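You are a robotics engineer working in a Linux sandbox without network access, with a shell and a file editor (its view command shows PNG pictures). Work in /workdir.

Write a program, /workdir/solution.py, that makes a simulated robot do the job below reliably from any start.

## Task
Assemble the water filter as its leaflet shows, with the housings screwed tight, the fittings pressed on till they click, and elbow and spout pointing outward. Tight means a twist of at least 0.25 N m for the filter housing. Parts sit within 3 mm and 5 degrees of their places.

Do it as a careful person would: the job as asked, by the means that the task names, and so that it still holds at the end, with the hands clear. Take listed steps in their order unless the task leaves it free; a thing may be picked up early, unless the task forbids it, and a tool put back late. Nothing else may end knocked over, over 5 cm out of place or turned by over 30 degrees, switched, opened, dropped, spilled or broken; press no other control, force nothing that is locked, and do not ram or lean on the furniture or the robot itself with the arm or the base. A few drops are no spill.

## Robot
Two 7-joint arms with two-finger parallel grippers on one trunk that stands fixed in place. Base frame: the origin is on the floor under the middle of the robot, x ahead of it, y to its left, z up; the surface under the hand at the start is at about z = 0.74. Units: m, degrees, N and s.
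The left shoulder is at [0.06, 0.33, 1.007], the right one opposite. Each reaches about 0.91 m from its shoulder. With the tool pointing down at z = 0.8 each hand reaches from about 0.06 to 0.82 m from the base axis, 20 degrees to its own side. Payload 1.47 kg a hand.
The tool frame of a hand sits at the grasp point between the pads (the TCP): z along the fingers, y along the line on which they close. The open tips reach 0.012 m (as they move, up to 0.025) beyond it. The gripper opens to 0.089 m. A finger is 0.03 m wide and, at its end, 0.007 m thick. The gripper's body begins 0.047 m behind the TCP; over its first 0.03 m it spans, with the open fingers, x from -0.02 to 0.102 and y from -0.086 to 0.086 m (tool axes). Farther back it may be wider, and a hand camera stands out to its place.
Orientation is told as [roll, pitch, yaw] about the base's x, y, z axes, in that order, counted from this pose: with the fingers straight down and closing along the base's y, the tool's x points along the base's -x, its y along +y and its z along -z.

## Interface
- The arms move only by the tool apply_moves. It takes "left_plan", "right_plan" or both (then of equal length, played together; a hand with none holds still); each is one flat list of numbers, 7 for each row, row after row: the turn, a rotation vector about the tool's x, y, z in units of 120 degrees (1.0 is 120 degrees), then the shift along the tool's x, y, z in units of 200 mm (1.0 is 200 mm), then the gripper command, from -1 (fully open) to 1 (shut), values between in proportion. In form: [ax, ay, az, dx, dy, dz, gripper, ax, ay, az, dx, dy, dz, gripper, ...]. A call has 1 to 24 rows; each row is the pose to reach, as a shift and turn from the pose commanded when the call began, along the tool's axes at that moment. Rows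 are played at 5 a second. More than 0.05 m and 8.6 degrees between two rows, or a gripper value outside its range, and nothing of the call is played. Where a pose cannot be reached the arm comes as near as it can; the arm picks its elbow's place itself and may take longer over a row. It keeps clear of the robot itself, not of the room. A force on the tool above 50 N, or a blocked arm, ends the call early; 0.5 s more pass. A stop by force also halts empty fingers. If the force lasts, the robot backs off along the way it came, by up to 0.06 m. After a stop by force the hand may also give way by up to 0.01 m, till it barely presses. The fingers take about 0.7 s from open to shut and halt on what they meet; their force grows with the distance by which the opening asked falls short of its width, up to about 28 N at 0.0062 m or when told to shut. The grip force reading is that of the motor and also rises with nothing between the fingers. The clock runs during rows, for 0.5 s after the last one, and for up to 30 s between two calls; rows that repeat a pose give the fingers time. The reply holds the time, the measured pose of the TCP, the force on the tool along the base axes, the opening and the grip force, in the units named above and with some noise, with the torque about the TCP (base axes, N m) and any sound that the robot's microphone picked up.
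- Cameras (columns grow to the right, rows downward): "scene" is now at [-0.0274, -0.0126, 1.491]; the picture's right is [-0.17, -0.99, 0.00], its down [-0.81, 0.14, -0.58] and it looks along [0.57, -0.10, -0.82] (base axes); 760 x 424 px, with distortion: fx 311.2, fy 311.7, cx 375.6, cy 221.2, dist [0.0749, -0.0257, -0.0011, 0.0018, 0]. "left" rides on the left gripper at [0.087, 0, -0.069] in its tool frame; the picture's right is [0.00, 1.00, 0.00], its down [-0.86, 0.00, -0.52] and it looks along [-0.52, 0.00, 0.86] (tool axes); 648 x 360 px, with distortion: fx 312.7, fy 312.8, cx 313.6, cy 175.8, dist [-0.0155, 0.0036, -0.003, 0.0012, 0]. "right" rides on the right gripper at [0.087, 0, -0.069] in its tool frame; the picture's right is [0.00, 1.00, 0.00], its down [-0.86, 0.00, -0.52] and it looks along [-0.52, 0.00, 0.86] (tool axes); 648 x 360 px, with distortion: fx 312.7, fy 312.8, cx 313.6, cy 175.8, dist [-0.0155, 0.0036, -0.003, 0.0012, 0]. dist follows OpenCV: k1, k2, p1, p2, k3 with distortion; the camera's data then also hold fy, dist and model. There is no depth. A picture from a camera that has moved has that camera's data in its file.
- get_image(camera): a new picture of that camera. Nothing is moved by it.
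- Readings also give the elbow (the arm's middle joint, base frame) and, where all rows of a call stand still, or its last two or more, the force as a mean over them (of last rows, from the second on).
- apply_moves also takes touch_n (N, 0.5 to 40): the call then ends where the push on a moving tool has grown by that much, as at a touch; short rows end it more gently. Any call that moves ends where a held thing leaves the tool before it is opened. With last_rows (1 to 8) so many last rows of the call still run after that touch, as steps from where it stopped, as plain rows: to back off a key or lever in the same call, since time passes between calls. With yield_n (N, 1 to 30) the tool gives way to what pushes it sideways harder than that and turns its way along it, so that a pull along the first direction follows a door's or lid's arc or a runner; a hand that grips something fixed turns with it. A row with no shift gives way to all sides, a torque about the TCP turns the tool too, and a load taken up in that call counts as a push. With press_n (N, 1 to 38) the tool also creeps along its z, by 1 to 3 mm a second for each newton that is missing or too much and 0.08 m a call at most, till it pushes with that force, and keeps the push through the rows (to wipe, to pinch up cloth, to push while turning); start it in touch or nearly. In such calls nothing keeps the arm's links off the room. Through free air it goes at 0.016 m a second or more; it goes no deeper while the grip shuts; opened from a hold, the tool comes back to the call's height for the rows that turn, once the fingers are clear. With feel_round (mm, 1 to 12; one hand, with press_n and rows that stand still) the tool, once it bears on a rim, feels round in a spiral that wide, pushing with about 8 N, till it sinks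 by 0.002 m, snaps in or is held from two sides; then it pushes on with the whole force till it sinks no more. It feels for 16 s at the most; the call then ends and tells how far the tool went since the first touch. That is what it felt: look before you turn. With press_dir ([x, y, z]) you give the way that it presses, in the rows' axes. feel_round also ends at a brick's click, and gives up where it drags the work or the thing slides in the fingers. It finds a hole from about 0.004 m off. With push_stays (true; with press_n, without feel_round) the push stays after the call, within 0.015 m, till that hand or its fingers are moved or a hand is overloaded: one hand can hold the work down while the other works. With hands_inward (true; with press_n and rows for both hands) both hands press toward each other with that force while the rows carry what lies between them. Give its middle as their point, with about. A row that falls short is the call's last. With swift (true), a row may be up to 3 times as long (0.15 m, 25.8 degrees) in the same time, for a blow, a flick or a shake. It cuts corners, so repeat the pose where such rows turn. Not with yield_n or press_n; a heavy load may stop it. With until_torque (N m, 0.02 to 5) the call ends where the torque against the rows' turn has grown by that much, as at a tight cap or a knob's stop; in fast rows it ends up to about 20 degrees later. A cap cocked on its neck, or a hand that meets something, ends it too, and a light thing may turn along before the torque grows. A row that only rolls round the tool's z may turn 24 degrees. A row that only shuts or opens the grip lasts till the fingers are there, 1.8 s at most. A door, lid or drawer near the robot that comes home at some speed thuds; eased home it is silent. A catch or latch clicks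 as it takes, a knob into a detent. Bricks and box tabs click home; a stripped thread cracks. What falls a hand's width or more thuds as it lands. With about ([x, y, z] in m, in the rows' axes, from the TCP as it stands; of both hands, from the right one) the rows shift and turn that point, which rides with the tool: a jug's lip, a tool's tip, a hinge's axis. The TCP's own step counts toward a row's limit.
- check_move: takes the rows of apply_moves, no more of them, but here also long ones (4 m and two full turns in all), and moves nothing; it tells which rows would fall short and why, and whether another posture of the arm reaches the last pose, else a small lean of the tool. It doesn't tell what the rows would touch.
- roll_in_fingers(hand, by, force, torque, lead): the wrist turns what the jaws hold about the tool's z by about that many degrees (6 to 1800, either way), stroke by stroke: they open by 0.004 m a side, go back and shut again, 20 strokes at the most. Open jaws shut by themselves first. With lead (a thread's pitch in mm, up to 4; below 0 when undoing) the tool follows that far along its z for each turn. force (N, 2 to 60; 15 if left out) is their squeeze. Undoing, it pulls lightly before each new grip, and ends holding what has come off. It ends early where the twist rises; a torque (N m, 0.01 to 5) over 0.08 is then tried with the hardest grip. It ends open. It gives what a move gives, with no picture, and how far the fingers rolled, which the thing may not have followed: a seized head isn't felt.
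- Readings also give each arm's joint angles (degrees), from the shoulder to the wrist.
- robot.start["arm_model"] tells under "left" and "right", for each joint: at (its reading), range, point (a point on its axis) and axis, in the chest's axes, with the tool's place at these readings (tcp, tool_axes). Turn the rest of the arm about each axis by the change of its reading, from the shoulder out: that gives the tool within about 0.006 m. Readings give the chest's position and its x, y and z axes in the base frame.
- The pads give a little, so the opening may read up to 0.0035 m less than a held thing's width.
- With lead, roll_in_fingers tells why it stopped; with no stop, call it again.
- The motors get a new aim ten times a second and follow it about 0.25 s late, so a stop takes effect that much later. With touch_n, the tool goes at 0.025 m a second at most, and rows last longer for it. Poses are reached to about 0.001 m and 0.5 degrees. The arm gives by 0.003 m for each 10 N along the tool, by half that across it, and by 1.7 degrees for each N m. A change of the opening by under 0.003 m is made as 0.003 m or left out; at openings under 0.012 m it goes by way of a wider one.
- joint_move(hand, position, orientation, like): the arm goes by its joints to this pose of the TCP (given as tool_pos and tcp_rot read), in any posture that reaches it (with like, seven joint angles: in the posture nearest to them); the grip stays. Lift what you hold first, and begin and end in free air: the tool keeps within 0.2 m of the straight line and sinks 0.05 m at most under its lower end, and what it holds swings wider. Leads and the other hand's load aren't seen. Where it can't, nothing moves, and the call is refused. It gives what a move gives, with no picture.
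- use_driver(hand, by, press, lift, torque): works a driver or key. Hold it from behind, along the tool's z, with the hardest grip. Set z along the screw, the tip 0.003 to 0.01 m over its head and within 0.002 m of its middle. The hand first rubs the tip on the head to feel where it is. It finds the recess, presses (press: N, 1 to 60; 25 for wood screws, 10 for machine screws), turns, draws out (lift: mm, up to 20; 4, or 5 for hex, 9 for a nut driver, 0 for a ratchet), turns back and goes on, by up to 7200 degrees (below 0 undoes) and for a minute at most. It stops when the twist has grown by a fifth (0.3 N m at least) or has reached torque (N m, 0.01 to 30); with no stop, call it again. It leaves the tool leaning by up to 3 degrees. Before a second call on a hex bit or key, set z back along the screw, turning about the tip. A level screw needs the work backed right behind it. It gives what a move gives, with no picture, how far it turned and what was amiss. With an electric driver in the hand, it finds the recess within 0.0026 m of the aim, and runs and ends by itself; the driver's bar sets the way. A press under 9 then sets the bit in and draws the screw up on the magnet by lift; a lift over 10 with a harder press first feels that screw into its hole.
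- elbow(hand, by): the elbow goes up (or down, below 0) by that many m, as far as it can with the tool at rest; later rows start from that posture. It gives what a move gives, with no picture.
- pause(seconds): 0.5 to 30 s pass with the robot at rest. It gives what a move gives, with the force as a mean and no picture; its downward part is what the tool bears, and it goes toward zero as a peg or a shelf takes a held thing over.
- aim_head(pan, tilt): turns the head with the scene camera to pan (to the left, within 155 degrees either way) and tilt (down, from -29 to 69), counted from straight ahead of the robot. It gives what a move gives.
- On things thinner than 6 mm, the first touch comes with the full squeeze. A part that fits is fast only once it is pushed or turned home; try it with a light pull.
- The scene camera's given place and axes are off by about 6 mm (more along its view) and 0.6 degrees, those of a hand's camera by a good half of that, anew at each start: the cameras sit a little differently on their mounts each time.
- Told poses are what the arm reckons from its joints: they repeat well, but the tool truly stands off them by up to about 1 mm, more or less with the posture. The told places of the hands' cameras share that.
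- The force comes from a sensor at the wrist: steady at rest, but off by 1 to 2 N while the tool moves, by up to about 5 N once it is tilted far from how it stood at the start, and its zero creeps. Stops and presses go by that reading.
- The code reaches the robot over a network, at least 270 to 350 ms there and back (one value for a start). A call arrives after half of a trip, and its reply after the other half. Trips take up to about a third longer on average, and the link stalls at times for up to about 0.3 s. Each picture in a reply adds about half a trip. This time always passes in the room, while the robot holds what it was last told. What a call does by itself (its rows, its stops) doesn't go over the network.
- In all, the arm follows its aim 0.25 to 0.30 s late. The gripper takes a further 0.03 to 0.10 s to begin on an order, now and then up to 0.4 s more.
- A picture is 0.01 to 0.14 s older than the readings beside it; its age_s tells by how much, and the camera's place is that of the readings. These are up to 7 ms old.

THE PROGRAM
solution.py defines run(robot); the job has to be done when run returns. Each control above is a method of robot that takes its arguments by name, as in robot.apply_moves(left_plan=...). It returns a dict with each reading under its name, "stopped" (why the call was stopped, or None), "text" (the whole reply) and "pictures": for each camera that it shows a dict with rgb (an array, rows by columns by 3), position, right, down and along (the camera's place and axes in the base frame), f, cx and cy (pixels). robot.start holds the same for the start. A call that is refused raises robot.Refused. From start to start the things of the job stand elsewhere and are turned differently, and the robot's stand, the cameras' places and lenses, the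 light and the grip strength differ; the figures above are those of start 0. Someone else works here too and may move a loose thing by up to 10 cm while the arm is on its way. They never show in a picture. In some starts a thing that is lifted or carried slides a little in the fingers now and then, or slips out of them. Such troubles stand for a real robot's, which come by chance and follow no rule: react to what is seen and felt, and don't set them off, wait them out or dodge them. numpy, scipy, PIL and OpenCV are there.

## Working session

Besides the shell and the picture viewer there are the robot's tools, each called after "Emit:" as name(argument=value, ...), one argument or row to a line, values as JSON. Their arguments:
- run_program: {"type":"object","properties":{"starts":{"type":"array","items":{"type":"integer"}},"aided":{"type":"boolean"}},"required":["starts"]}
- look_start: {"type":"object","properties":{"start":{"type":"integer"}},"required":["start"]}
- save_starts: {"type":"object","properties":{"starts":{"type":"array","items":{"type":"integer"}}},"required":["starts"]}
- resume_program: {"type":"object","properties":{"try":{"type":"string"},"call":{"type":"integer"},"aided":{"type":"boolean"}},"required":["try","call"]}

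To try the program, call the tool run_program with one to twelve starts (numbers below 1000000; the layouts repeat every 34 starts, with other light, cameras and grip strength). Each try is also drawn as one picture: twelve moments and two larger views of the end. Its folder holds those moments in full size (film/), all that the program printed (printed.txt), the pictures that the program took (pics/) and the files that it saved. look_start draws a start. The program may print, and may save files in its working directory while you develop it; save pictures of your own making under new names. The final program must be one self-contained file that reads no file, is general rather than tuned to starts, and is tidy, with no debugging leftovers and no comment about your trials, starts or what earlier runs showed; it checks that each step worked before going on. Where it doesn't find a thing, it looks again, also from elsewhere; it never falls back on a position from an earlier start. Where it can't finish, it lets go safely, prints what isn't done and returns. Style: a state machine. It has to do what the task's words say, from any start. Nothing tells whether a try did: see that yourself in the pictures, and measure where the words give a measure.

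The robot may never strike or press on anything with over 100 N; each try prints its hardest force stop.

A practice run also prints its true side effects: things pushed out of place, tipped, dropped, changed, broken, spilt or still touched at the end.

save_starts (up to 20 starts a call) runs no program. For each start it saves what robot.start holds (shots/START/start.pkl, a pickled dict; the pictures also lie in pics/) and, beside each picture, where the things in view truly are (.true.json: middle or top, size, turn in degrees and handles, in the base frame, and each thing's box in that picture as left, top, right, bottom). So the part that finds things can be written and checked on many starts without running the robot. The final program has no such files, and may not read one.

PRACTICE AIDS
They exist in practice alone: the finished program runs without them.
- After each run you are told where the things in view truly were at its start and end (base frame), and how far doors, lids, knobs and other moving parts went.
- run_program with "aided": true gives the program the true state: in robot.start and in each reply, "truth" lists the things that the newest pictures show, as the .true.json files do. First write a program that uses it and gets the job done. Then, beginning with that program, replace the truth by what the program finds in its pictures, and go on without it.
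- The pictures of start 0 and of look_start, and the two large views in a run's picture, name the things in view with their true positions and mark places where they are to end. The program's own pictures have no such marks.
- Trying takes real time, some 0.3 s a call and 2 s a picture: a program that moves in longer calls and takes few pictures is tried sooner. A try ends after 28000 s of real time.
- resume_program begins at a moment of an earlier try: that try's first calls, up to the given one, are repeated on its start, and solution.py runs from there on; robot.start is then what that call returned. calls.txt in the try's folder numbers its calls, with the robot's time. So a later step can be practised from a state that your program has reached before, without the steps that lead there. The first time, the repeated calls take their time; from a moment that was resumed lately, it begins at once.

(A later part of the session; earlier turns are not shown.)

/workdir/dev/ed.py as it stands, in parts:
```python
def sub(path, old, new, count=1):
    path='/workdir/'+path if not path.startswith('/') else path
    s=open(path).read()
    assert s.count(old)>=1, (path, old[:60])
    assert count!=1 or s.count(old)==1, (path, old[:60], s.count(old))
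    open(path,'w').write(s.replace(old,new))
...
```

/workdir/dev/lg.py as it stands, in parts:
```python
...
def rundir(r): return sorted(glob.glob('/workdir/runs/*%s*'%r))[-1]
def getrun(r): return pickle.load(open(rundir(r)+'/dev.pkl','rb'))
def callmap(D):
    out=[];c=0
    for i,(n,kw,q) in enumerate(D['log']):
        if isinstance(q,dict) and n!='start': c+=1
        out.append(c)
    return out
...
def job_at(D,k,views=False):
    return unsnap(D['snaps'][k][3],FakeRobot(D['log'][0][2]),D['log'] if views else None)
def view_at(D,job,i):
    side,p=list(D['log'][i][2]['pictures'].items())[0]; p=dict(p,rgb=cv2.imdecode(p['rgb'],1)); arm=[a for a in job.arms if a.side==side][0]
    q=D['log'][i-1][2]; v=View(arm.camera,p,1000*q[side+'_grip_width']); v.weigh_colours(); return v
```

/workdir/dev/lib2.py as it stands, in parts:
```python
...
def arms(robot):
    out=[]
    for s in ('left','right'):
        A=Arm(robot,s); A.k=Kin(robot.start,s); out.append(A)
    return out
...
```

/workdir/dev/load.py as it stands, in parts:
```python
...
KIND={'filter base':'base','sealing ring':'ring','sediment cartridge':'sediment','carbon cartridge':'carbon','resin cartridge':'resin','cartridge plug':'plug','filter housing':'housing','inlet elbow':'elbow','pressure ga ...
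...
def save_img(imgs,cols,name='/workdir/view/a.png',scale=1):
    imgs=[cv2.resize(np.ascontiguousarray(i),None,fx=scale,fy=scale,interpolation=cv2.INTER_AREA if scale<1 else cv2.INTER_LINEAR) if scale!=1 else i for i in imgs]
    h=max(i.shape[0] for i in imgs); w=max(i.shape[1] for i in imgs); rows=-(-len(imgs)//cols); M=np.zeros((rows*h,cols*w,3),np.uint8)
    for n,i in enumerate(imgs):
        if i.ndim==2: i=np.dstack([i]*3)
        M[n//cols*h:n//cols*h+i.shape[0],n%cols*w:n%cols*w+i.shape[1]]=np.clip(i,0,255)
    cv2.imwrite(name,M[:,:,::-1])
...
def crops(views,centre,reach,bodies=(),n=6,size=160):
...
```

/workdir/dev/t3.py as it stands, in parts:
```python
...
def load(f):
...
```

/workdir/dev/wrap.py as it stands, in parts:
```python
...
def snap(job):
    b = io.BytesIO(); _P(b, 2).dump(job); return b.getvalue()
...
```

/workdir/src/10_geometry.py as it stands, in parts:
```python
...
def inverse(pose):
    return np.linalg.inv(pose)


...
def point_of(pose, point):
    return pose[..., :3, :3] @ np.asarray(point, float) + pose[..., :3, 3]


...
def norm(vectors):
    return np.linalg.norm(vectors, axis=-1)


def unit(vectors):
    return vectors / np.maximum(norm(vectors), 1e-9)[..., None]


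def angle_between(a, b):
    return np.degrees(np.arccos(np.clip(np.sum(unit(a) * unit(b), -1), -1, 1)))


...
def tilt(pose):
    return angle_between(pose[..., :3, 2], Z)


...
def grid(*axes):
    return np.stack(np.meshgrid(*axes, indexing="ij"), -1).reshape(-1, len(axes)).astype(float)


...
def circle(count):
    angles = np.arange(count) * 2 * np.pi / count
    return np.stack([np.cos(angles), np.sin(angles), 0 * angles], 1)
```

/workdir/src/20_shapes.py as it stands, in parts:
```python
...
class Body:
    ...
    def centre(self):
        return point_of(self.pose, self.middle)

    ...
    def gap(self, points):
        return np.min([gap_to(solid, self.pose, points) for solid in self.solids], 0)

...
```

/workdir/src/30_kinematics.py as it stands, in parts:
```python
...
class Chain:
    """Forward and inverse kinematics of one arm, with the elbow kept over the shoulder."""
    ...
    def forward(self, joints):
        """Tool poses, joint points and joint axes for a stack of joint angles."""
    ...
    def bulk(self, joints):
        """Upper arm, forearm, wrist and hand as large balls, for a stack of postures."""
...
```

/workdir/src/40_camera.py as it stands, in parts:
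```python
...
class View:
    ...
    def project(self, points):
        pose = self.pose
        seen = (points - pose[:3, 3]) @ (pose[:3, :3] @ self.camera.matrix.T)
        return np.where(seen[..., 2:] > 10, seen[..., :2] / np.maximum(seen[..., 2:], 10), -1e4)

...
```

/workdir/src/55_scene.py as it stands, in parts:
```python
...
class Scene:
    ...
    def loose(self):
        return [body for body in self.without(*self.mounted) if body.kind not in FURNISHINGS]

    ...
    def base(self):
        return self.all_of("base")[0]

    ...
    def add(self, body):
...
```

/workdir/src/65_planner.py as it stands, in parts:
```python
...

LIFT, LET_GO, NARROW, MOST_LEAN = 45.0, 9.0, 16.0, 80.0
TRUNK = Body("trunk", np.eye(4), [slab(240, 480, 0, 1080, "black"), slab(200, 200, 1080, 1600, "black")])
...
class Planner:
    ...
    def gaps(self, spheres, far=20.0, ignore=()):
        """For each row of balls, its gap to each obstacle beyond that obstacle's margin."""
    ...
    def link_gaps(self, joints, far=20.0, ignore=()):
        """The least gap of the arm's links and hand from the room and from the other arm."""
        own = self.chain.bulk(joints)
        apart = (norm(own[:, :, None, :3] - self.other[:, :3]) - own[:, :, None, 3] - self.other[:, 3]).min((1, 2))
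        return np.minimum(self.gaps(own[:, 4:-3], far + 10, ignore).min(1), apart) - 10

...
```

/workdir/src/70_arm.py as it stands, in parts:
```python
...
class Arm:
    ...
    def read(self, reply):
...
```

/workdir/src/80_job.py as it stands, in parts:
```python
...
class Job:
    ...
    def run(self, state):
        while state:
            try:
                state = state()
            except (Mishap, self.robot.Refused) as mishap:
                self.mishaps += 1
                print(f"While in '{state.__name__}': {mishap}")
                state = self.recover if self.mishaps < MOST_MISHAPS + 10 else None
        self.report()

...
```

Emit:
run_program(
  starts=[212,213,214,215,216,217,218,219,220,221,222,223],
  aided=true,
)

```text
start 212: the simulator could not run this start; take another

start 213: the program ran to its end; ended at 2310 s after 977 calls; force stops 0; side effects: pressed on wallx- with the arm or base; picture: runs/030_start213/film.png
truly, at the start (base frame, m): filter base middle [0.608, 0.006, 0.771], turned -83.0 degrees; sealing ring middle [0.519, 0.4, 0.758], turned -94.0 degrees; sediment cartridge middle [0.652, 0.306, 0.798], turned -172.0 degrees; cartridge plug middle [0.697, 0.37, 0.763], turned -61.0 degrees; sealing ring middle [0.513, 0.313, 0.758], turned -94.0 degrees; carbon cartridge middle [0.474, 0.061, 0.79], turned 167.0 degrees; cartridge plug middle [0.69, 0.238, 0.763], turned -104.0 degrees; sealing ring middle [0.507, 0.226, 0.758], turned -94.0 degrees; resin cartridge middle [0.571, 0.489, 0.758], turned -179.0 degrees; cartridge plug middle [0.428, 0.125, 0.755], turned 4.0 degrees; filter housing middle [0.554, -0.425, 0.774], turned -97.0 degrees; filter housing middle [0.645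, -0.228, 0.776], turned -156.0 degrees; filter housing middle [0.658, -0.444, 0.768], turned -107.0 degrees; inlet elbow middle [0.431, -0.42, 0.749], turned 126.0 degrees; pressure gauge middle [0.555, -0.247, 0.765], turned -3.0 degrees; flow knob middle [0.434, -0.192, 0.752], turned -99.0 degrees
truly, at the end (base frame, m): filter base middle [0.608, 0.006, 0.771], turned -83.0 degrees; sealing ring middle [0.629, 0.096, 0.778], turned -126.0 degrees; sediment cartridge middle [0.63, 0.096, 0.826], turned -26.0 degrees; cartridge plug middle [0.65, -0.077, 0.879], turned 143.0 degrees; sealing ring middle [0.65, -0.077, 0.778], turned 69.0 degrees; carbon cartridge middle [0.64, 0.01, 0.826], turned 129.0 degrees; cartridge plug middle [0.64, 0.01, 0.879], turned -127.0 degrees; sealing ring middle [0.64, 0.01, 0.778], turned -66.0 degrees; resin cartridge middle [0.651, -0.076, 0.826], turned 83.0 degrees; cartridge plug middle [0.572, 0.042, 0.791], turned 138.0 degrees; filter housing middle [0.651, -0.077, 0.849], turned -175.0 degrees; filter housing middle [0.64, 0.009, 0.849], turned -158.0 degrees; filter housing middle [0.63, 0.096, 0.849], turned 132.0 degrees; inlet elbow middle [0.545, 0.116, 0.792], turned -84.0 degrees; pressure gauge middle [0.555, -0.247, 0.765], turned -3.0 degrees; flow knob middle [0.563, -0.035, 0.788], turned -23.0 degrees
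23 mishaps; ['The filter is assembled.'] ["FAIL ['plug'] missing [] snap 134", "FAIL ['gauge'] missing [] snap 282"] plug 87 gauge 288 (elbow yaw 179) real 5031 s, sim 2309 s

start 214: the simulator could not run this start; take another

start 215: the program ran to its end; ended at 3032 s after 1173 calls; force stops 0; side effects: none; picture: runs/030_start215/film.png
truly, at the start (base frame, m): filter base middle [0.426, -0.122, 0.771], turned -180.0 degrees; sealing ring middle [0.37, 0.242, 0.758], turned -90.0 degrees; sediment cartridge middle [0.568, 0.152, 0.798], turned -36.0 degrees; cartridge plug middle [0.455, 0.225, 0.765], turned -90.0 degrees; sealing ring middle [0.37, 0.155, 0.758], turned -90.0 degrees; carbon cartridge middle [0.285, 0.049, 0.79], turned 92.0 degrees; cartridge plug middle [0.455, 0.155, 0.765], turned -90.0 degrees; sealing ring middle [0.37, 0.068, 0.758], turned -90.0 degrees; resin cartridge middle [0.634, 0.081, 0.781], turned -77.0 degrees; cartridge plug middle [0.609, 0.27, 0.755], turned 162.0 degrees; filter housing middle [0.48, -0.272, 0.772], turned 90.0 degrees; filter housing middle [0.527, -0.385, 0.776], turned -46.0 degrees; filter housing middle [0.36, -0.365, 0.81], turned -105.0 degrees; inlet elbow middle [0.466, -0.62, 0.749], turned -123.0 degrees; pressure gauge middle [0.521, -0.468, 0.765], turned -105.0 degrees; flow knob middle [0.291, -0.417, 0.752], turned 0.0 degrees
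truly, at the end (base frame, m): filter base middle [0.425, -0.123, 0.771], turned 179.0 degrees; sealing ring middle [0.337, -0.154, 0.778], turned -77.0 degrees; sediment cartridge middle [0.511, -0.156, 0.826], turned -109.0 degrees; cartridge plug middle [0.337, -0.154, 0.879], turned 126.0 degrees; carbon cartridge middle [0.425, -0.155, 0.826], turned 86.0 degrees; cartridge plug middle [0.511, -0.156, 0.879], turned -143.0 degrees; sealing ring middle [0.511, -0.156, 0.778], turned -145.0 degrees; resin cartridge middle [0.338, -0.154, 0.826], turned 33.0 degrees; cartridge plug middle [0.425, -0.155, 0.879], turned 152.0 degrees; filter housing middle [0.424, -0.155, 0.849], turned -80.0 degrees; filter housing middle [0.337, -0.154, 0.849], turned -117.0 degrees; filter housing middle [0.511, -0.156, 0.849], turned -67.0 degrees; inlet elbow middle [0.542, -0.074, 0.792], turned 180.0 degrees; pressure gauge middle [0.465, -0.073, 0.793], turned -60.0 degrees; flow knob middle [0.39, -0.072, 0.788], turned 62.0 degrees; filter spout middle [0.62, -0.365, 0.852], turned -126.0 degrees
12 mishaps; ['Not done: spout (stage 7)'] ["FAIL ['ring'] missing [] snap 49", 'CAP'] ring 87 (elbow yaw -179) real 6039 s, sim 3031 s

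start 216: the program ran to its end; ended at 3206 s after 1368 calls; force stops 0; side effects: none; picture: runs/030_start216/film.png
truly, at the start (base frame, m): filter base middle [0.636, -0.036, 0.771], turned -1.0 degrees; sealing ring middle [0.521, 0.396, 0.758], turned -93.0 degrees; sediment cartridge middle [0.691, 0.299, 0.798], turned -93.0 degrees; cartridge plug middle [0.605, 0.374, 0.765], turned -93.0 degrees; sealing ring middle [0.516, 0.31, 0.758], turned -93.0 degrees; carbon cartridge middle [0.804, 0.42, 0.79], turned 57.0 degrees; cartridge plug middle [0.601, 0.305, 0.765], turned -93.0 degrees; sealing ring middle [0.511, 0.223, 0.758], turned -93.0 degrees; resin cartridge middle [0.718, 0.399, 0.798], turned 149.0 degrees; cartridge plug middle [0.437, -0.03, 0.755], turned -99.0 degrees; filter housing middle [0.652, -0.185, 0.776], turned 162.0 degrees; filter housing middle [0.553, -0.317, 0.776], turned -152.0 degrees; filter housing middle [0.685, -0.446, 0.773], turned -92.0 degrees; inlet elbow middle [0.525, 0.144, 0.749], turned -152.0 degrees; pressure gauge middle [0.548, -0.234, 0.765], turned 90.0 degrees; flow knob middle [0.455, -0.162, 0.752], turned -51.0 degrees
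truly, at the end (base frame, m): filter base middle [0.637, -0.036, 0.771], turned -1.0 degrees; sealing ring middle [0.551, -0.003, 0.778], turned -137.0 degrees; sediment cartridge middle [0.55, -0.003, 0.826], turned -144.0 degrees; cartridge plug middle [0.637, -0.004, 0.879], turned -160.0 degrees; sealing ring middle [0.637, -0.003, 0.778], turned 94.0 degrees; carbon cartridge middle [0.637, -0.004, 0.826], turned 29.0 degrees; cartridge plug middle [0.551, -0.003, 0.879], turned -168.0 degrees; sealing ring middle [0.724, -0.005, 0.778], turned -76.0 degrees; resin cartridge middle [0.724, -0.005, 0.826], turned 141.0 degrees; cartridge plug middle [0.725, -0.004, 0.879], turned 10.0 degrees; filter housing middle [0.724, -0.005, 0.849], turned -119.0 degrees; filter housing middle [0.637, -0.004, 0.849], turned -166.0 degrees; filter housing middle [1.17, -0.441, 0.768], turned 179.0 degrees; inlet elbow middle [0.224, -0.01, 0.062], turned -140.0 degrees; pressure gauge middle [0.596, -0.085, 0.793], turned 56.0 degrees; flow knob middle [0.671, -0.086, 0.788], turned -67.0 degrees
9 mishaps; ['Not done: elbow (stage 7)'] ["FAIL ['housing'] missing ['housing'] snap 254", 'CAP'] housing 86 elbow 999 real 6020 s, sim 3206 s

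start 217: the program ran to its end; ended at 2913 s after 1287 calls; force stops 0; side effects: none; picture: runs/030_start217/film.png
truly, at the start (base frame, m): filter base middle [0.562, 0.005, 0.771], turned 125.0 degrees; sealing ring middle [0.513, 0.386, 0.758], turned -90.0 degrees; sediment cartridge middle [0.664, 0.274, 0.798], turned -52.0 degrees; cartridge plug middle [0.598, 0.37, 0.765], turned -90.0 degrees; sealing ring middle [0.513, 0.299, 0.758], turned -90.0 degrees; carbon cartridge middle [0.456, 0.485, 0.79], turned -59.0 degrees; cartridge plug middle [0.677, 0.361, 0.763], turned 95.0 degrees; sealing ring middle [0.513, 0.212, 0.758], turned -90.0 degrees; resin cartridge middle [0.744, 0.089, 0.79], turned 173.0 degrees; cartridge plug middle [0.75, 0.4, 0.756], turned 96.0 degrees; filter housing middle [0.615, -0.458, 0.772], turned -93.0 degrees; filter housing middle [0.704, -0.282, 0.776], turned -1.0 degrees; filter housing middle [0.491, -0.458, 0.768], turned -16.0 degrees; inlet elbow middle [0.753, 0.022, 0.749], turned -110.0 degrees; pressure gauge middle [0.518, -0.342, 0.765], turned 94.0 degrees; flow knob middle [0.436, -0.267, 0.752], turned 112.0 degrees
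truly, at the end (base frame, m): filter base middle [0.561, 0.004, 0.771], turned 124.0 degrees; sealing ring middle [0.534, -0.014, 0.778], turned -138.0 degrees; sediment cartridge middle [0.584, -0.086, 0.826], turned -48.0 degrees; cartridge plug middle [0.583, -0.086, 0.879], turned -164.0 degrees; sealing ring middle [0.584, -0.086, 0.778], turned -32.0 degrees; carbon cartridge middle [0.534, -0.014, 0.826], turned -156.0 degrees; cartridge plug middle [0.486, 0.058, 0.879], turned -125.0 degrees; sealing ring middle [0.538, 0.152, 0.765], turned -93.0 degrees; resin cartridge middle [0.486, 0.058, 0.826], turned -160.0 degrees; cartridge plug middle [0.534, -0.015, 0.879], turned 52.0 degrees; filter housing middle [0.583, -0.086, 0.849], turned -152.0 degrees; filter housing middle [0.534, -0.014, 0.849], turned -96.0 degrees; filter housing middle [0.485, 0.058, 0.849], turned -85.0 degrees; inlet elbow middle [0.701, 0.351, 0.757], turned -151.0 degrees; pressure gauge middle [0.693, -0.025, 0.754], turned 175.0 degrees; flow knob middle [0.582, 0.061, 0.789], turned -76.0 degrees
10 mishaps; ['Not done: gauge (stage 6), elbow (stage '] ["FAIL ['ring'] missing [] snap 37", "FAIL ['plug'] missing ['plug'] snap 251", 'CAP'] ring 87 gauge 82 elbow 419 real 6039 s, sim 2913 s

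start 218: the program ran to its end; ended at 2970 s after 1119 calls; force stops 0; side effects: filter knob on the floor; picture: runs/030_start218/film.png
truly, at the start (base frame, m): filter base middle [0.58, 0.12, 0.771], turned -176.0 degrees; sealing ring middle [0.52, 0.442, 0.758], turned -90.0 degrees; sediment cartridge middle [0.661, 0.353, 0.798], turned -13.0 degrees; cartridge plug middle [0.707, 0.418, 0.763], turned -122.0 degrees; sealing ring middle [0.52, 0.355, 0.758], turned -90.0 degrees; carbon cartridge middle [0.492, 0.549, 0.79], turned -169.0 degrees; cartridge plug middle [0.64, 0.29, 0.762], turned 82.0 degrees; sealing ring middle [0.52, 0.268, 0.758], turned -90.0 degrees; resin cartridge middle [0.445, 0.475, 0.79], turned 45.0 degrees; cartridge plug middle [0.738, -0.021, 0.755], turned 91.0 degrees; filter housing middle [0.412, -0.054, 0.768], turned 82.0 degrees; filter housing middle [0.674, -0.294, 0.776], turned 110.0 degrees; filter housing middle [0.769, -0.101, 0.768], turned 15.0 degrees; inlet elbow middle [0.49, -0.449, 0.749], turned 144.0 degrees; pressure gauge middle [0.584, -0.194, 0.765], turned -75.0 degrees; flow knob middle [0.462, -0.116, 0.752], turned -93.0 degrees
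truly, at the end (base frame, m): filter base middle [0.58, 0.12, 0.771], turned -176.0 degrees; sealing ring middle [0.496, 0.083, 0.778], turned -152.0 degrees; sediment cartridge middle [0.669, 0.093, 0.826], turned -46.0 degrees; cartridge plug middle [0.67, 0.093, 0.879], turned -130.0 degrees; sealing ring middle [0.583, 0.088, 0.778], turned -116.0 degrees; carbon cartridge middle [0.582, 0.088, 0.826], turned 133.0 degrees; cartridge plug middle [0.582, 0.088, 0.879], turned 101.0 degrees; sealing ring middle [0.67, 0.094, 0.778], turned -58.0 degrees; resin cartridge middle [0.496, 0.082, 0.826], turned -151.0 degrees; cartridge plug middle [0.495, 0.082, 0.879], turned 121.0 degrees; filter housing middle [0.669, 0.094, 0.849], turned -87.0 degrees; filter housing middle [0.583, 0.088, 0.849], turned -86.0 degrees; filter housing middle [0.496, 0.082, 0.849], turned -69.0 degrees; inlet elbow middle [0.49, -0.449, 0.749], turned 144.0 degrees; pressure gauge middle [0.634, 0.116, 0.793], turned 117.0 degrees; flow knob middle [0.322, -0.464, 0.012], turned 85.0 degrees
6 mishaps; ['Not done: gauge (stage 6), knob (stage 6'] ['CAP'] gauge 59 knob 1024 elbow 661 real 6016 s, sim 2970 s

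start 219: the simulator could not run this start; take another

start 220: the simulator could not run this start; take another

start 221: the simulator could not run this start; take another

start 222: the program ran to its end; ended at 3064 s after 1281 calls; force stops 0; side effects: none; picture: runs/030_start222/film.png
truly, at the start (base frame, m): filter base middle [0.484, 0.005, 0.771], turned -100.0 degrees; sealing ring middle [0.42, 0.392, 0.758], turned -90.0 degrees; sediment cartridge middle [0.567, 0.305, 0.798], turned -13.0 degrees; cartridge plug middle [0.505, 0.375, 0.765], turned -90.0 degrees; sealing ring middle [0.42, 0.305, 0.758], turned -90.0 degrees; carbon cartridge middle [0.334, 0.125, 0.79], turned 46.0 degrees; cartridge plug middle [0.505, 0.305, 0.765], turned -90.0 degrees; sealing ring middle [0.42, 0.218, 0.758], turned -90.0 degrees; resin cartridge middle [0.639, 0.072, 0.79], turned 34.0 degrees; cartridge plug middle [0.401, 0.463, 0.755], turned 31.0 degrees; filter housing middle [0.629, -0.194, 0.775], turned 61.0 degrees; filter housing middle [0.6, -0.295, 0.81], turned -90.0 degrees; filter housing middle [0.507, -0.563, 0.768], turned 55.0 degrees; inlet elbow middle [0.628, -0.017, 0.749], turned 105.0 degrees; pressure gauge middle [0.407, -0.312, 0.765], turned -173.0 degrees; flow knob middle [0.375, -0.467, 0.752], turned -79.0 degrees
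truly, at the end (base frame, m): filter base middle [0.483, 0.005, 0.771], turned -100.0 degrees; sealing ring middle [0.499, -0.087, 0.778], turned -120.0 degrees; sediment cartridge middle [0.531, 0.085, 0.826], turned -51.0 degrees; cartridge plug middle [0.516, -0.002, 0.879], turned -172.0 degrees; sealing ring middle [0.531, 0.085, 0.778], turned -110.0 degrees; carbon cartridge middle [0.515, -0.001, 0.826], turned 9.0 degrees; cartridge plug middle [0.54, 0.289, 0.763], turned -168.0 degrees; sealing ring middle [0.515, -0.001, 0.778], turned -70.0 degrees; resin cartridge middle [0.5, -0.086, 0.826], turned 155.0 degrees; cartridge plug middle [0.531, 0.084, 0.879], turned 25.0 degrees; filter housing middle [0.5, -0.086, 0.849], turned -92.0 degrees; filter housing middle [0.515, -0.001, 0.849], turned -45.0 degrees; filter housing middle [0.53, 0.085, 0.849], turned -119.0 degrees; inlet elbow middle [0.629, -0.014, 0.749], turned 102.0 degrees; flow knob middle [0.428, -0.021, 0.788], turned 110.0 degrees; filter spout middle [0.5, -0.334, 0.836], turned 90.0 degrees
9 mishaps; ['Not done: gauge (stage 6), elbow (stage '] ["FAIL ['plug'] missing [] snap 132", 'CAP'] plug 86 gauge 999 elbow 230 real 6050 s, sim 3064 s

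start 223: the simulator could not run this start; take another
```

```bash
cd /workdir; for r in runs/030_*; do [ -f $r/trace.txt ] && { echo "=== $r"; grep -E "^(DROP|While|FAIL)" $r/trace.txt | grep -v DROPPED | cut -c1-90 | uniq -c | sed 's/^ *//; s/While in//' | tr '\n' ';'; echo; }; done; ls runs/030_start212 runs/029* 2>/dev/null | head
```

```text
=== runs/030_start212
1 DROP ring at [575.1 344.1 837.2];1 DROP resin at [796.6 290.  889.9];1 DROP plug at [675.6 198.6 931. ];
=== runs/030_start213
1 DROP ring at [612.6  65.1 857.7];1 DROP sediment at [618.7 275.3 893.5];1  'reach': things near the sediment are not where they were;1  'reach': things near the plug are not where they were;1 DROP plug at [610.2  24.8 945.3];1  'check': the plug is not seen where it was put;1 FAIL ['plug'] missing [] snap 134;1 DROP housing at [ 683.2 -224.1  987.7];1 DROP knob at [ 439.2 -187.   819.7];1  'grasp': the arm was blocked (forearm on something outside);1  'recover': the arm was blocked (forearm on something outside);1  'grasp': the arm was blocked (forearm on something outside);1  'reach': the arm was blocked (forearm on something outside);2  'grasp': the arm was blocked (forearm on something outside);1  'recover': the arm was blocked (forearm on something outside);2  'grasp': the arm was blocked (forearm on something outside);1  'recover': the arm was blocked (forearm on something outside);2  'grasp': the arm was blocked (forearm on something outside);1  'recover': the arm was blocked (forearm on something outside);1 FAIL ['gauge'] missing [] snap 282;1 DROP elbow at [506.  -15.6 843.5];1 DROP spout at [ 592.5 -195.4  981.6];
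=== runs/030_start214
1 DROP ring at [552.7  34.5 859.2];10  'grasp': the hand met something on its way to the ring;1  'grasp': the fingers closed to 0 mm on the ring;5  'grasp': the hand met something on its way to the ring;1  'grasp': the fingers closed to 0 mm on the ring;1  'grasp': the held thing left the tool;9  'grasp': the hand met something on its way to the ring;1  'grasp': the fingers closed to 0 mm on the ring;4  'grasp': the hand met something on its way to the ring;1  'grasp': the fingers closed to 0 mm on the ring;
=== runs/030_start215
1 DROP ring at [ 452.4 -125.7  848.4];1 FAIL ['ring'] missing [] snap 49;1 DROP resin at [539.1  22.2 857.8];1 DROP plug at [476.8  16.1 914.1];1 DROP housing at [ 348.7 -192.3  988.6];1 DROP gauge at [ 478.1 -165.3  989.4];1 DROP knob at [ 303.9 -365.1  846.7];1 DROP elbow at [ 585.4 -207.7  905. ];2  'grasp': the hand met something on its way to the elbow;1  'reach': things near the spout are not where they were;1  'grasp': the hand met something on its way to the spout;1  'carry': the held thing left the tool;
=== runs/030_start216
1 DROP ring at [627.   55.2 849.5];1 DROP resin at [751.1 170.4 947.1];1 DROP plug at [611.2 275.6 854.1];1 DROP housing at [ 643.5 -407.1  997.4];1  'reach': things near the housing are not where they were;1 FAIL ['housing'] missing ['housing'] snap 254;1 DROP knob at [ 572.5 -131.3  845.1];1 DROP gauge at [ 548.3 -206.2  837. ];1 DROP elbow at [492.  -47.6 955.7];1 DROP spout at [ 670.2 -296.4  933. ];
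=== runs/030_start217
1 DROP ring at [527.4 142.9 857.8];1 FAIL ['ring'] missing [] snap 37;1 DROP sediment at [625.9   1.  915.6];1 DROP plug at [609.8 223.  896.6];1 DROP housing at [545.9  -3.1 971.7];1  'grasp': the fingers closed to 0 mm on the housing;1  'reach': things near the housing are not where they were;1  'inspect': the plug has left its seat;1 FAIL ['plug'] missing ['plug'] snap 251;1  'carry': the right arm has no free way;1 DROP gauge at [629.    1.4 874.4];1 DROP knob at [586.8  62.5 870.3];
=== runs/030_start218
1 DROP ring at [533.1 416.3 831.4];1 DROP resin at [495.9 363.4 891. ];1 DROP plug at [729.8  -8.9 847.9];1 DROP housing at [ 519.7    2.6 1017.4];1 DROP gauge at [ 636.8  165.5 1009.1];1  'reach': things near the knob are not where they were;
=== runs/030_start219
1 DROP ring at [445.6 164.8 881.7];1 DROP resin at [ 541.  -216.2  903.2];1  'align': the resin met something over its seat;4  'carry': the right hand met something on its way;1 DROP plug at [385.6 134.4 863.9];1  'hunt': the right hand met something on its way;
=== runs/030_start220
1 DROP ring at [587.5 252.2 880.2];1 DROP carbon at [631.8  21.7 941.3];1 DROP plug at [704.4 398.9 878. ];
=== runs/030_start221
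1 DROP ring at [636.1 149.  847. ];1 DROP resin at [868.6 409.2 891.3];1  'check': the sediment is not seen where it was put;1 DROP plug at [544.   92.5 959.5];
=== runs/030_start222
1 DROP ring at [533.5 -42.3 857.1];1 DROP resin at [629.7  44.7 864.1];1 DROP plug at [483.6 165.3 951.5];1 FAIL ['plug'] missing [] snap 132;1 DROP housing at [ 522.3 -124.7 1001.4];1  'grasp': the fingers closed to 0 mm on the knob;1  'reach': things near the knob are not where they were;1 DROP knob at [ 403.5 -131.4  893.6];1 DROP gauge at [ 423.6  -63.3 1003.7];1  'reach': things near the gauge are not where they were;
=== runs/030_start223
1 DROP ring at [566.1 208.5 854.4];1 DROP sediment at [679.6 171.  905.3];1 DROP plug at [688.1 265.  897.1];1  'carry': the held thing left the tool;
runs/030_start212:
pics
printed.txt
solution.py
trace.txt
```

```bash
cd /workdir && cat > /tmp/w.py <<'E'
exec(open('/workdir/dev/lg.py').read())
D=getrun('030_start213'); cm=callmap(D)
s=D['log'][0][2]; ch={k:Chain(s,k) for k in('left','right')}
rows=[]
for i,(n,kw,q) in enumerate(D['log']):
    if isinstance(q,dict) and 'left_elbow' in q:
        for k in ch:
            B=ch[k].bulk(np.array(q[k+'_joint angles']))[0]; rows.append((round((B[:,0]-B[:,3]).min()),cm[i],n,k,q[k+'_elbow'],q[k+'_joint angles'],q[k+'_tool_pos'],q.get('stopped')))
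rows.sort(key=lambda r:r[0]); seen=set()
for r in rows:
    if (r[0],r[3]) not in seen: seen.add((r[0],r[3])); print(r)
    if len(seen)>5: break
E
python /tmp/w.py; grep -n "blocked\|force" runs/030_start213/trace.txt | cut -c1-260 | head
```

```text
(-192, 912, 'joint_move', 'left', [-0.1239, 0.382, 1.2352], [16.5, -50.1, 2.8, 163.8, 24.7, 33.9, 55.2], [0.3852, 0.1897, 1.006], None)
(-191, 403, 'joint_move', 'left', [-0.1229, 0.2921, 1.239], [-11.6, -49.0, 0.3, 128.6, 0.4, 100.1, 98.8], [0.2692, 0.3698, 1.1301], None)
(-191, 856, 'joint_move', 'right', [-0.123, -0.296, 1.24], [-10.5, -48.8, -0.2, 128.5, -0.1, 100.1, 99.2], [0.2701, -0.3705, 1.13], None)
(-190, 1, 'joint_move', 'right', [-0.122, -0.288, 1.239], [-12.8, -49.0, 0.9, 128.7, 0.9, 100.1, 98.0], [0.2696, -0.37, 1.1297], None)
(-190, 17, 'joint_move', 'left', [-0.122, 0.2912, 1.2389], [-11.9, -48.9, 0.5, 128.6, 0.5, 100.1, 98.6], [0.2699, 0.3701, 1.1299], None)
(-189, 34, 'apply_moves', 'right', [-0.1208, -0.2911, 1.24], [-11.9, -48.6, 0.6, 128.5, 0.3, 100.3, 98.9], [0.2698, -0.3702, 1.1296], None)
8:     ! 39 apply_moves {'touch_n': 3} ['stopped in row 17 (left hand): the force on the tool changed by as much as was asked']
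34:     ! 85 apply_moves {'touch_n': 4} ['stopped in row 9 (left hand): the force on the tool changed by as much as was asked']
42:     ! 95 apply_moves {'touch_n': 2.5} ['stopped in row 12 (left hand): the force on the tool changed by as much as was asked']
62:     ! 123 apply_moves {'touch_n': 4} ['stopped in row 9 (left hand): the force on the tool changed by as much as was asked']
70:     ! 134 apply_moves {'touch_n': 2.5} ['stopped in row 11 (right hand): the force on the tool changed by as much as was asked']
71:     ! 136 apply_moves {'touch_n': 9} ['stopped in row 7 (right hand): the force on the tool changed by as much as was asked']
78:     ! 144 apply_moves {'touch_n': 2.5} ['stopped in row 10 (right hand): the force on the tool changed by as much as was asked']
79:     ! 146 apply_moves {'touch_n': 9} ['stopped in row 9 (right hand): the force on the tool changed by as much as was asked']
86:     ! 154 apply_moves {'touch_n': 2.5} ['stopped in row 12 (right hand): the force on the tool changed by as much as was asked']
95:     ! 166 apply_moves {'touch_n': 3} ['stopped in row 17 (left hand): the force on the tool changed by as much as was asked']
```

```bash
cd /workdir && grep -n -B6 -m1 "arm was blocked" runs/030_start213/trace.txt | cut -c1-200; cat > /tmp/w.py <<'E'
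exec(open('/workdir/dev/lg.py').read())
D=getrun('030_start213'); cm=callmap(D)
for i,(n,kw,q) in enumerate(D['log']):
    if isinstance(q,dict) and 'blocked' in (q.get('stopped') or ''):
        k='left' if 'left_plan' in kw or kw.get('hand')=='left' else 'right'
        print(cm[i],n,k,q[k+'_elbow'],q[k+'_joint angles'],q[k+'_tool_pos'],q[k+'_tcp_rot'])
E
python /tmp/w.py | head -5
```

```text
475-== right knob step 13 cost 8.9 lean 61/30 w28 at [ 537.4 -490.   754.2] tilt 91
476-  1506 s call 671 snap 202 reach 
477-     route room 35 4
478-     confirm knob True sup 0.91 match 0.85 [ 0.2 -0.2 -0. ] [ 0.  -0.5  0.6] truth-est [ 1.4  0.2 -0.1] tilt 90/91
479-  1527 s call 678 snap 203 grasp 
480-     ! 679 apply_moves {} ['the right forearm leant on something, up to 28 N']
481:     ! 680 apply_moves {'touch_n': 5} ['the right forearm leant on something, up to 52 N', 'stopped in row 4 (right hand): the arm was blocked (forearm on something outside)']
680 apply_moves right [0.231, -0.4838, 1.1961] [-42.2, 40.4, 0.9, 156.7, -37.2, -74.1, -12.4] [0.4656, -0.4776, 0.7928] [0.3, 61.3, -179.2]
682 apply_moves right [0.2258, -0.488, 1.1969] [-43.5, 40.1, -0.1, 155.8, -39.6, -73.2, -11.6] [0.4638, -0.4879, 0.7935] [0.4, 61.3, -179.1]
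688 apply_moves right [0.2301, -0.4849, 1.1969] [-42.5, 40.3, 0.9, 156.6, -38.6, -74.4, -12.3] [0.4661, -0.475, 0.7959] [-0.2, 62.0, -178.8]
691 joint_move right [0.224, -0.4869, 1.1991] [-43.7, 39.6, -0.1, 155.8, -40.3, -72.8, -10.9] [0.4645, -0.4872, 0.796] [-0.6, 61.4, -179.8]
697 apply_moves right [0.228, -0.483, 1.199] [-42.4, 39.7, 1.0, 156.6, -37.8, -73.7, -11.6] [0.4678, -0.4779, 0.7967] [-0.4, 61.7, -179.7]
```

View /workdir/runs/030_start213/film.png

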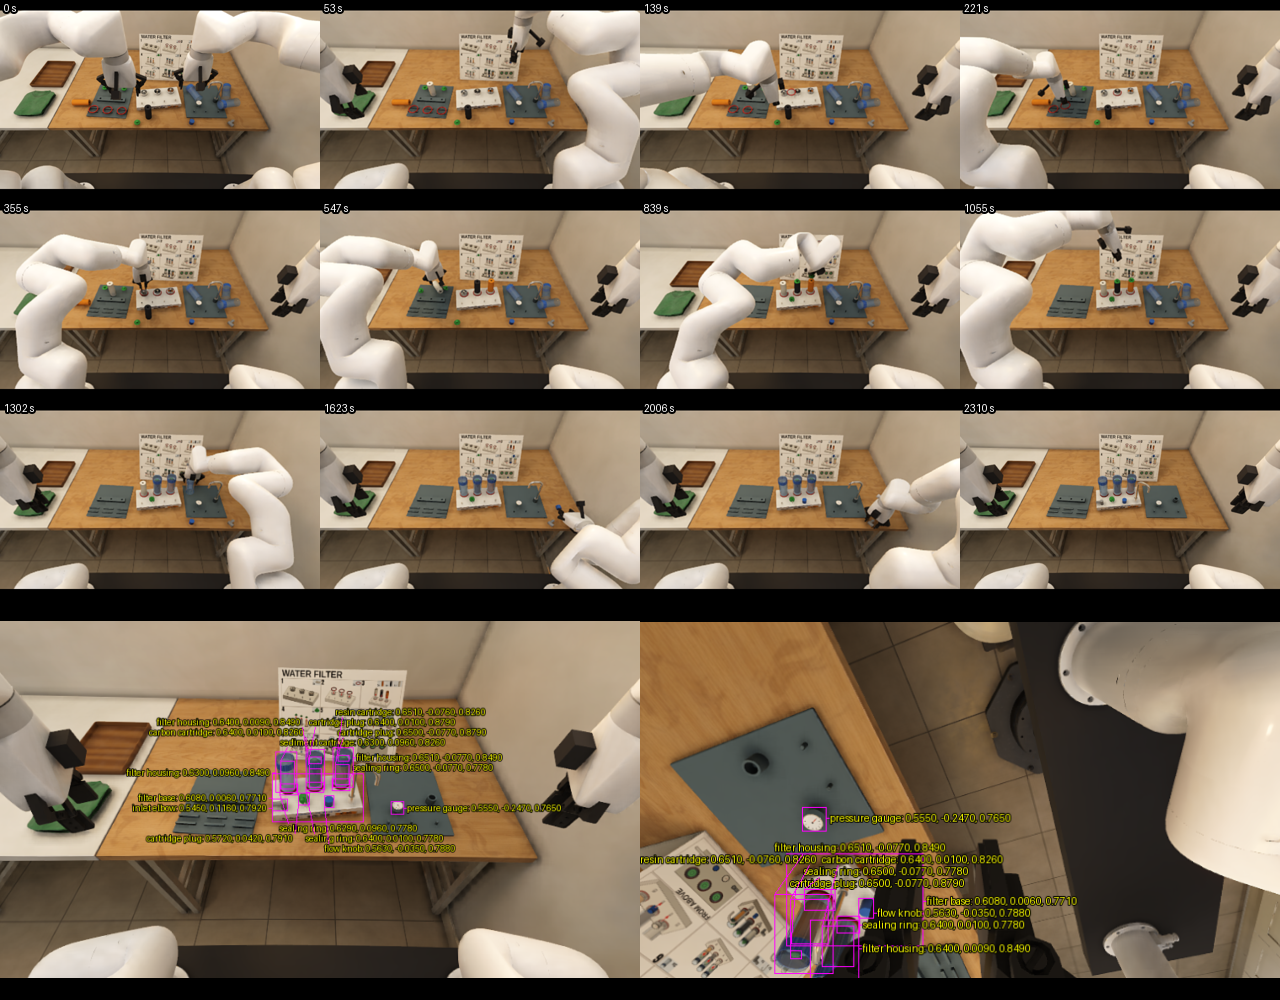

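```bash
cd /workdir && cat > /tmp/w.py <<'E'
exec(open('/workdir/dev/lg.py').read())
D=getrun('030_start213'); job=job_at(D,203); print(job.scene.table); arm=job.arms[1]; cm=callmap(D)
for i,(n,kw,q) in enumerate(D['log']):
    if isinstance(q,dict) and cm[i] in (678,679,680,681,682) and n!='get_image':
        J=np.array(q['right_joint angles']); B=arm.chain.bulk(J)[0]; print(cm[i],n,J,'min y',np.round((B[:,1]-B[:,3])[4:]),'minz',np.round((B[:,2]-B[:,3])[7:15]), [l[:60] for l in q['text'].split('\n') if 'leant' in l])
t,p,a=arm.chain.forward(J); print(p[0],a[0][4:],t[0])
E
python /tmp/w.py
```

```text
[[ 400. -610.]
 [1190.  630.]]
679 apply_moves [-43.8  39.9  -0.3 155.6 -40.4 -73.1 -11.4] min y [-561. -572. -583. -568. -560. -551. -542. -533. -579. -569. -542. -550. -586. -585. -584.] minz [976. 930. 884. 838. 792. 843. 790. 822.] ['the right forearm leant on something, up to 28 N']
680 apply_moves [-42.2  40.4   0.9 156.7 -37.2 -74.1 -12.4] min y [-555. -565. -574. -558. -549. -539. -529. -520. -566. -555. -529. -537. -574. -573. -572.] minz [973. 928. 882. 836. 790. 841. 788. 821.] ['the right forearm leant on something, up to 52 N']
681 pause [-42.2  40.3   0.9 156.7 -37.2 -74.1 -12.4] min y [-555. -564. -574. -558. -549. -539. -529. -520. -566. -555. -530. -537. -574. -573. -573.] minz [974. 928. 882. 836. 791. 841. 789. 821.] []
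682 apply_moves [-43.5  40.1  -0.1 155.8 -39.6 -73.2 -11.6] min y [-560. -571. -582. -567. -558. -549. -540. -531. -576. -566. -540. -547. -584. -583. -582.] minz [975. 929. 883. 837. 791. 842. 790. 822.] ['the right forearm leant on something, up to 16 N']
[[  60.2 -330.1 1007.2]
 [  60.2 -330.1 1007.2]
 [ 197.2 -459.9 1231.3]
 [ 226.3 -487.6 1197.5]
 [ 212.  -474.7  846.9]
 [ 212.  -474.7  846.9]
 [ 333.  -488.7  865.6]] [[-0.2  0.2 -1. ]
 [ 0.1  1.   0.2]
 [ 0.9  0.  -0.5]] [[   0.5    0.     0.9  464.4]
 [   0.    -1.     0.  -487.6]
 [   0.9    0.    -0.5  793.5]
 [   0.     0.     0.     1. ]]
```

```bash
cd /workdir && cat > /tmp/w.py <<'E'
exec(open('/workdir/dev/lg.py').read())
D=getrun('030_start213'); job=job_at(D,203); cm=callmap(D)
ims=[]
idx=[i for i,(n,kw,q) in enumerate(D['log']) if n=='get_image' and kw['camera']=='right']
best=[]
for i in idx:
    p=D['log'][i][2]['pictures']['right']; e=1000*np.array(p['position']); a=np.array(p['along'])
    best.append((angle_between(a,np.array([250,-650,300])-e),i))
for _,i in sorted(best)[:2]:
    v=view_at(D,job,i); im=v.rgb.copy()
    for y,c in((-570,(255,0,0)),(-610,(0,255,0)),(-650,(0,0,255))):
        for z in (0,740):
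            P=grid(np.arange(-200 if z==0 else 400,1200,25),[y],[z])
            for u in v.project(P):
                if abs(u).max()<3000: cv2.circle(im,(int(u[0]),int(u[1])),1,c,-1)
    ims.append(im)
save_img(ims,2)
E
python /tmp/w.py
```

```text
(no output)
```

View /workdir/view/a.png

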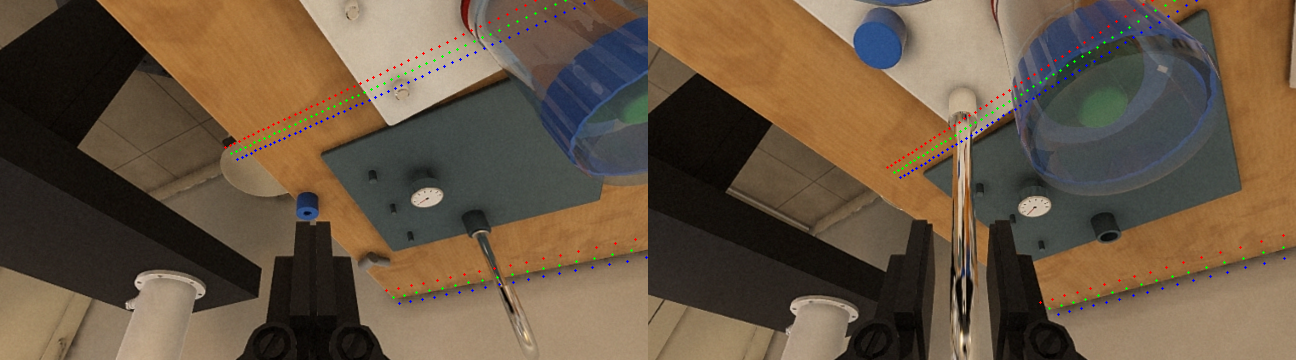

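```bash
cd /workdir && cat > /tmp/w.py <<'E'
exec(open('/workdir/dev/lg.py').read())
D=getrun('030_start213'); s=D['log'][0][2]; ch={k:Chain(s,k) for k in('left','right')}
import json
p=json.load(open(rundir('030_start213')+'/pics/000_scene.json')); R=np.array([p['right'],p['down'],p['along']]); e=1000*np.array(p['position'])
K=np.array([[p['f'],0,p['cx']],[0,p['fy'],p['cy']],[0,0,1]]); ims=[]
for f in sorted(glob.glob(rundir('030_start213')+'/film/*.png')):
    t=float(f.split('_')[-1][:-5])
    if t not in (1623,2006,1302,839): continue
    q=min((q for n,kw,q in D['log'] if isinstance(q,dict) and 'right_joint angles' in q),key=lambda q:abs(q['time_s']-t)); im=cv2.imread(f)[:,:,::-1].copy(); print(t,q['time_s'],q['right_joint angles'],im.shape)
    sc=im.shape[1]/760
    for k in ch:
        for b in ch[k].bulk(np.array(q[k+'_joint angles']))[0][4:]:
            d=unit(b[:3]-e); u=unit(np.cross(d,Z)); v=np.cross(d,u); P=b[:3]+b[3]*(circle(60)@np.array([u,v,d]))
            c=(P-e)@R.T; c=c[c[:,2]>30]
            if len(c):
                for w in cv2.projectPoints(c,np.zeros(3),np.zeros(3),K,np.array(p['dist'],float))[0][:,0]*sc:
                    if abs(w).max()<3000: cv2.circle(im,(int(w[0]),int(w[1])),1,(255,0,255),-1)
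    ims.append(im)
save_img(ims,2)
E
python /tmp/w.py
```

```text
839.0 839.4 [-12.0, -48.9, 0.4, 128.6, 0.4, 100.1, 98.5] (400, 640, 3)
1302.0 1302.2 [9.7, 49.7, 0.1, 78.4, -6.4, 40.7, 23.7] (400, 640, 3)
1623.0 1623.0 [-43.8, 39.4, -0.2, 155.3, -40.5, -73.1, -11.0] (400, 640, 3)
2006.0 2005.9 [-9.7, 7.3, -3.5, 145.1, 4.6, 32.0, 36.7] (400, 640, 3)
```

View /workdir/view/a.png

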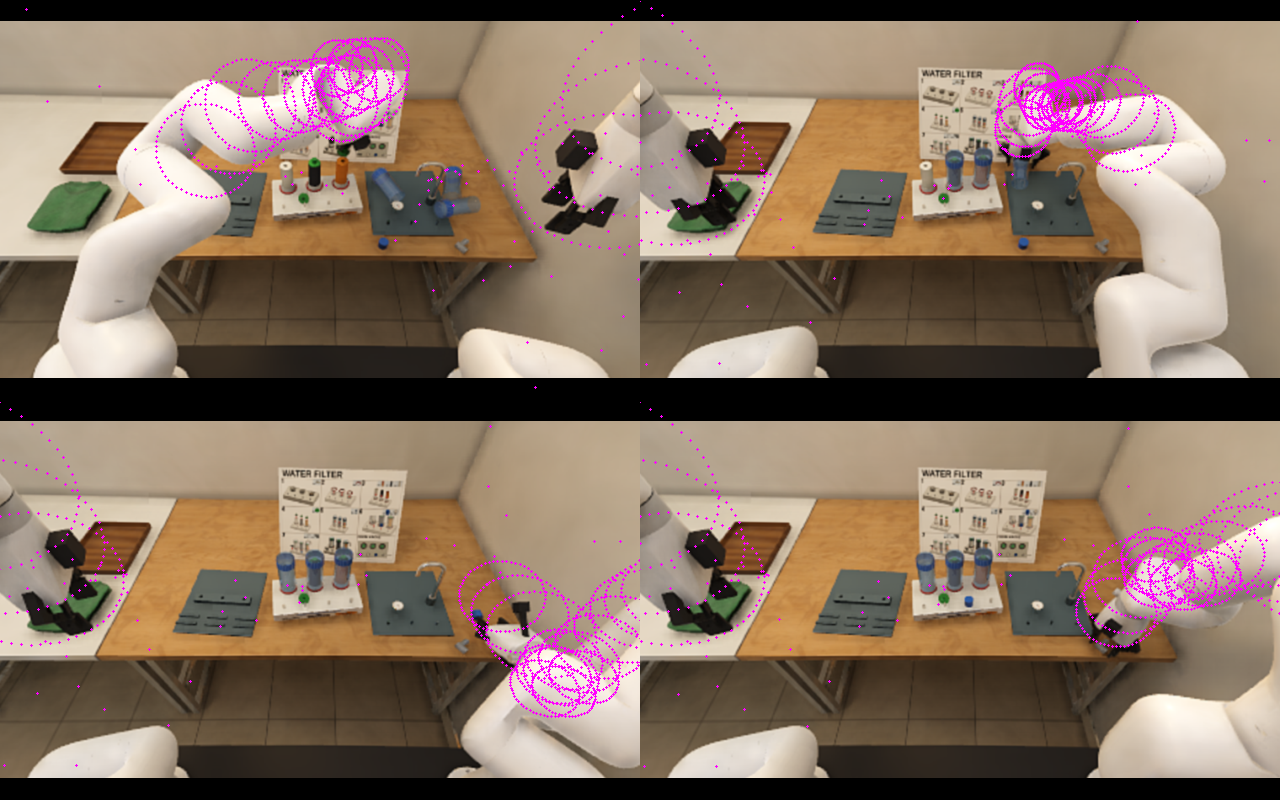

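```bash
cd /workdir && python - <<'E'
exec(open('dev/ed.py').read())
sub('src/65_planner.py','''        return np.minimum(self.gaps(own[:, 4:-3], far + 10, ignore).min(1), apart) - 10''','''        from_wall = own[:, 3:7, 1].min(1) - ELBOW_BULGE - self.table[0, 1]
        return np.min([self.gaps(own[:, 4:-3], far + 10, ignore).min(1), apart, from_wall], 0) - 10''')
sub('src/65_planner.py','''LIFT, LET_GO, NARROW, MOST_LEAN = 45.0, 9.0, 16.0, 80.0''','''LIFT, LET_GO, NARROW, MOST_LEAN, ELBOW_BULGE = 45.0, 9.0, 16.0, 80.0, 115.0''')
E
cat > dev/case.py <<'E'
exec(open('/workdir/dev/lg.py').read())
def case(run,k,kind,D=None,n=5):
    D=D or getrun(run); job=job_at(D,k); sc=job.scene; upto=D['snaps'][k][2]
    truth=[q['truth'] for n_,kw,q in D['log'][:upto] if n_=='get_image'][-12:]
    bodies=[b for b in sc.loose() if b.kind==kind]; b=min(bodies,key=lambda b:sc.base.gap(b.centre[None])[0]) if bodies else None
    views=[view_at(D,job,i) for i in range(max(0,upto-75),upto) if D['log'][i][0]=='get_image']
    if b is None: return job,None,views
    ts=[t for T in truth for t in T if KIND.get(t['name'])==kind]; t=min(ts,key=lambda t:norm(1000*np.array(t['centre'])-b.centre))
    print(run,kind,'est',b.centre,'tilt %.0f'%tilt(b.pose),'on base',point_of(inverse(sc.base.pose),b.centre),'truth',1000*np.array(t['centre']),t['tilt'])
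    return job,b,views
E
cat > /tmp/c.py <<'E'
exec(open('/workdir/dev/case.py').read())
ims=[]
for run,k,kind in (('030_start213',134,'plug'),('030_start215',49,'ring'),('030_start217',37,'ring'),('030_start222',132,'plug')):
    job,b,views=case(run,k,kind)
    ims+=crops(views,b.centre,70,[b],4,240)
    job.views=[]
    for a in job.arms: a.robot=None
    job.robot=None; open('/tmp/j%s.pkl'%run[-3:],'wb').write(snap(job))
save_img(ims,4)
E
python /tmp/c.py
```

```text
030_start213 plug est [571.2  44.  793.2] tilt 126 on base [-40.2 -31.8  53.2] truth [572.  42. 791.] 126
030_start215 ring est [ 433.4 -133.9  792.3] tilt 30 on base [-8.  12.1 52.3] truth [ 432. -134.  792.] 30
030_start217 ring est [537.6 151.8 765.8] tilt 59 on base [134.9 -64.2  25.8] truth [538. 153. 765.] 59
030_start222 plug est [539.9 289.2 764.3] tilt 127 on base [-290.1    5.4   24.3] truth [540. 289. 763.] 126
```

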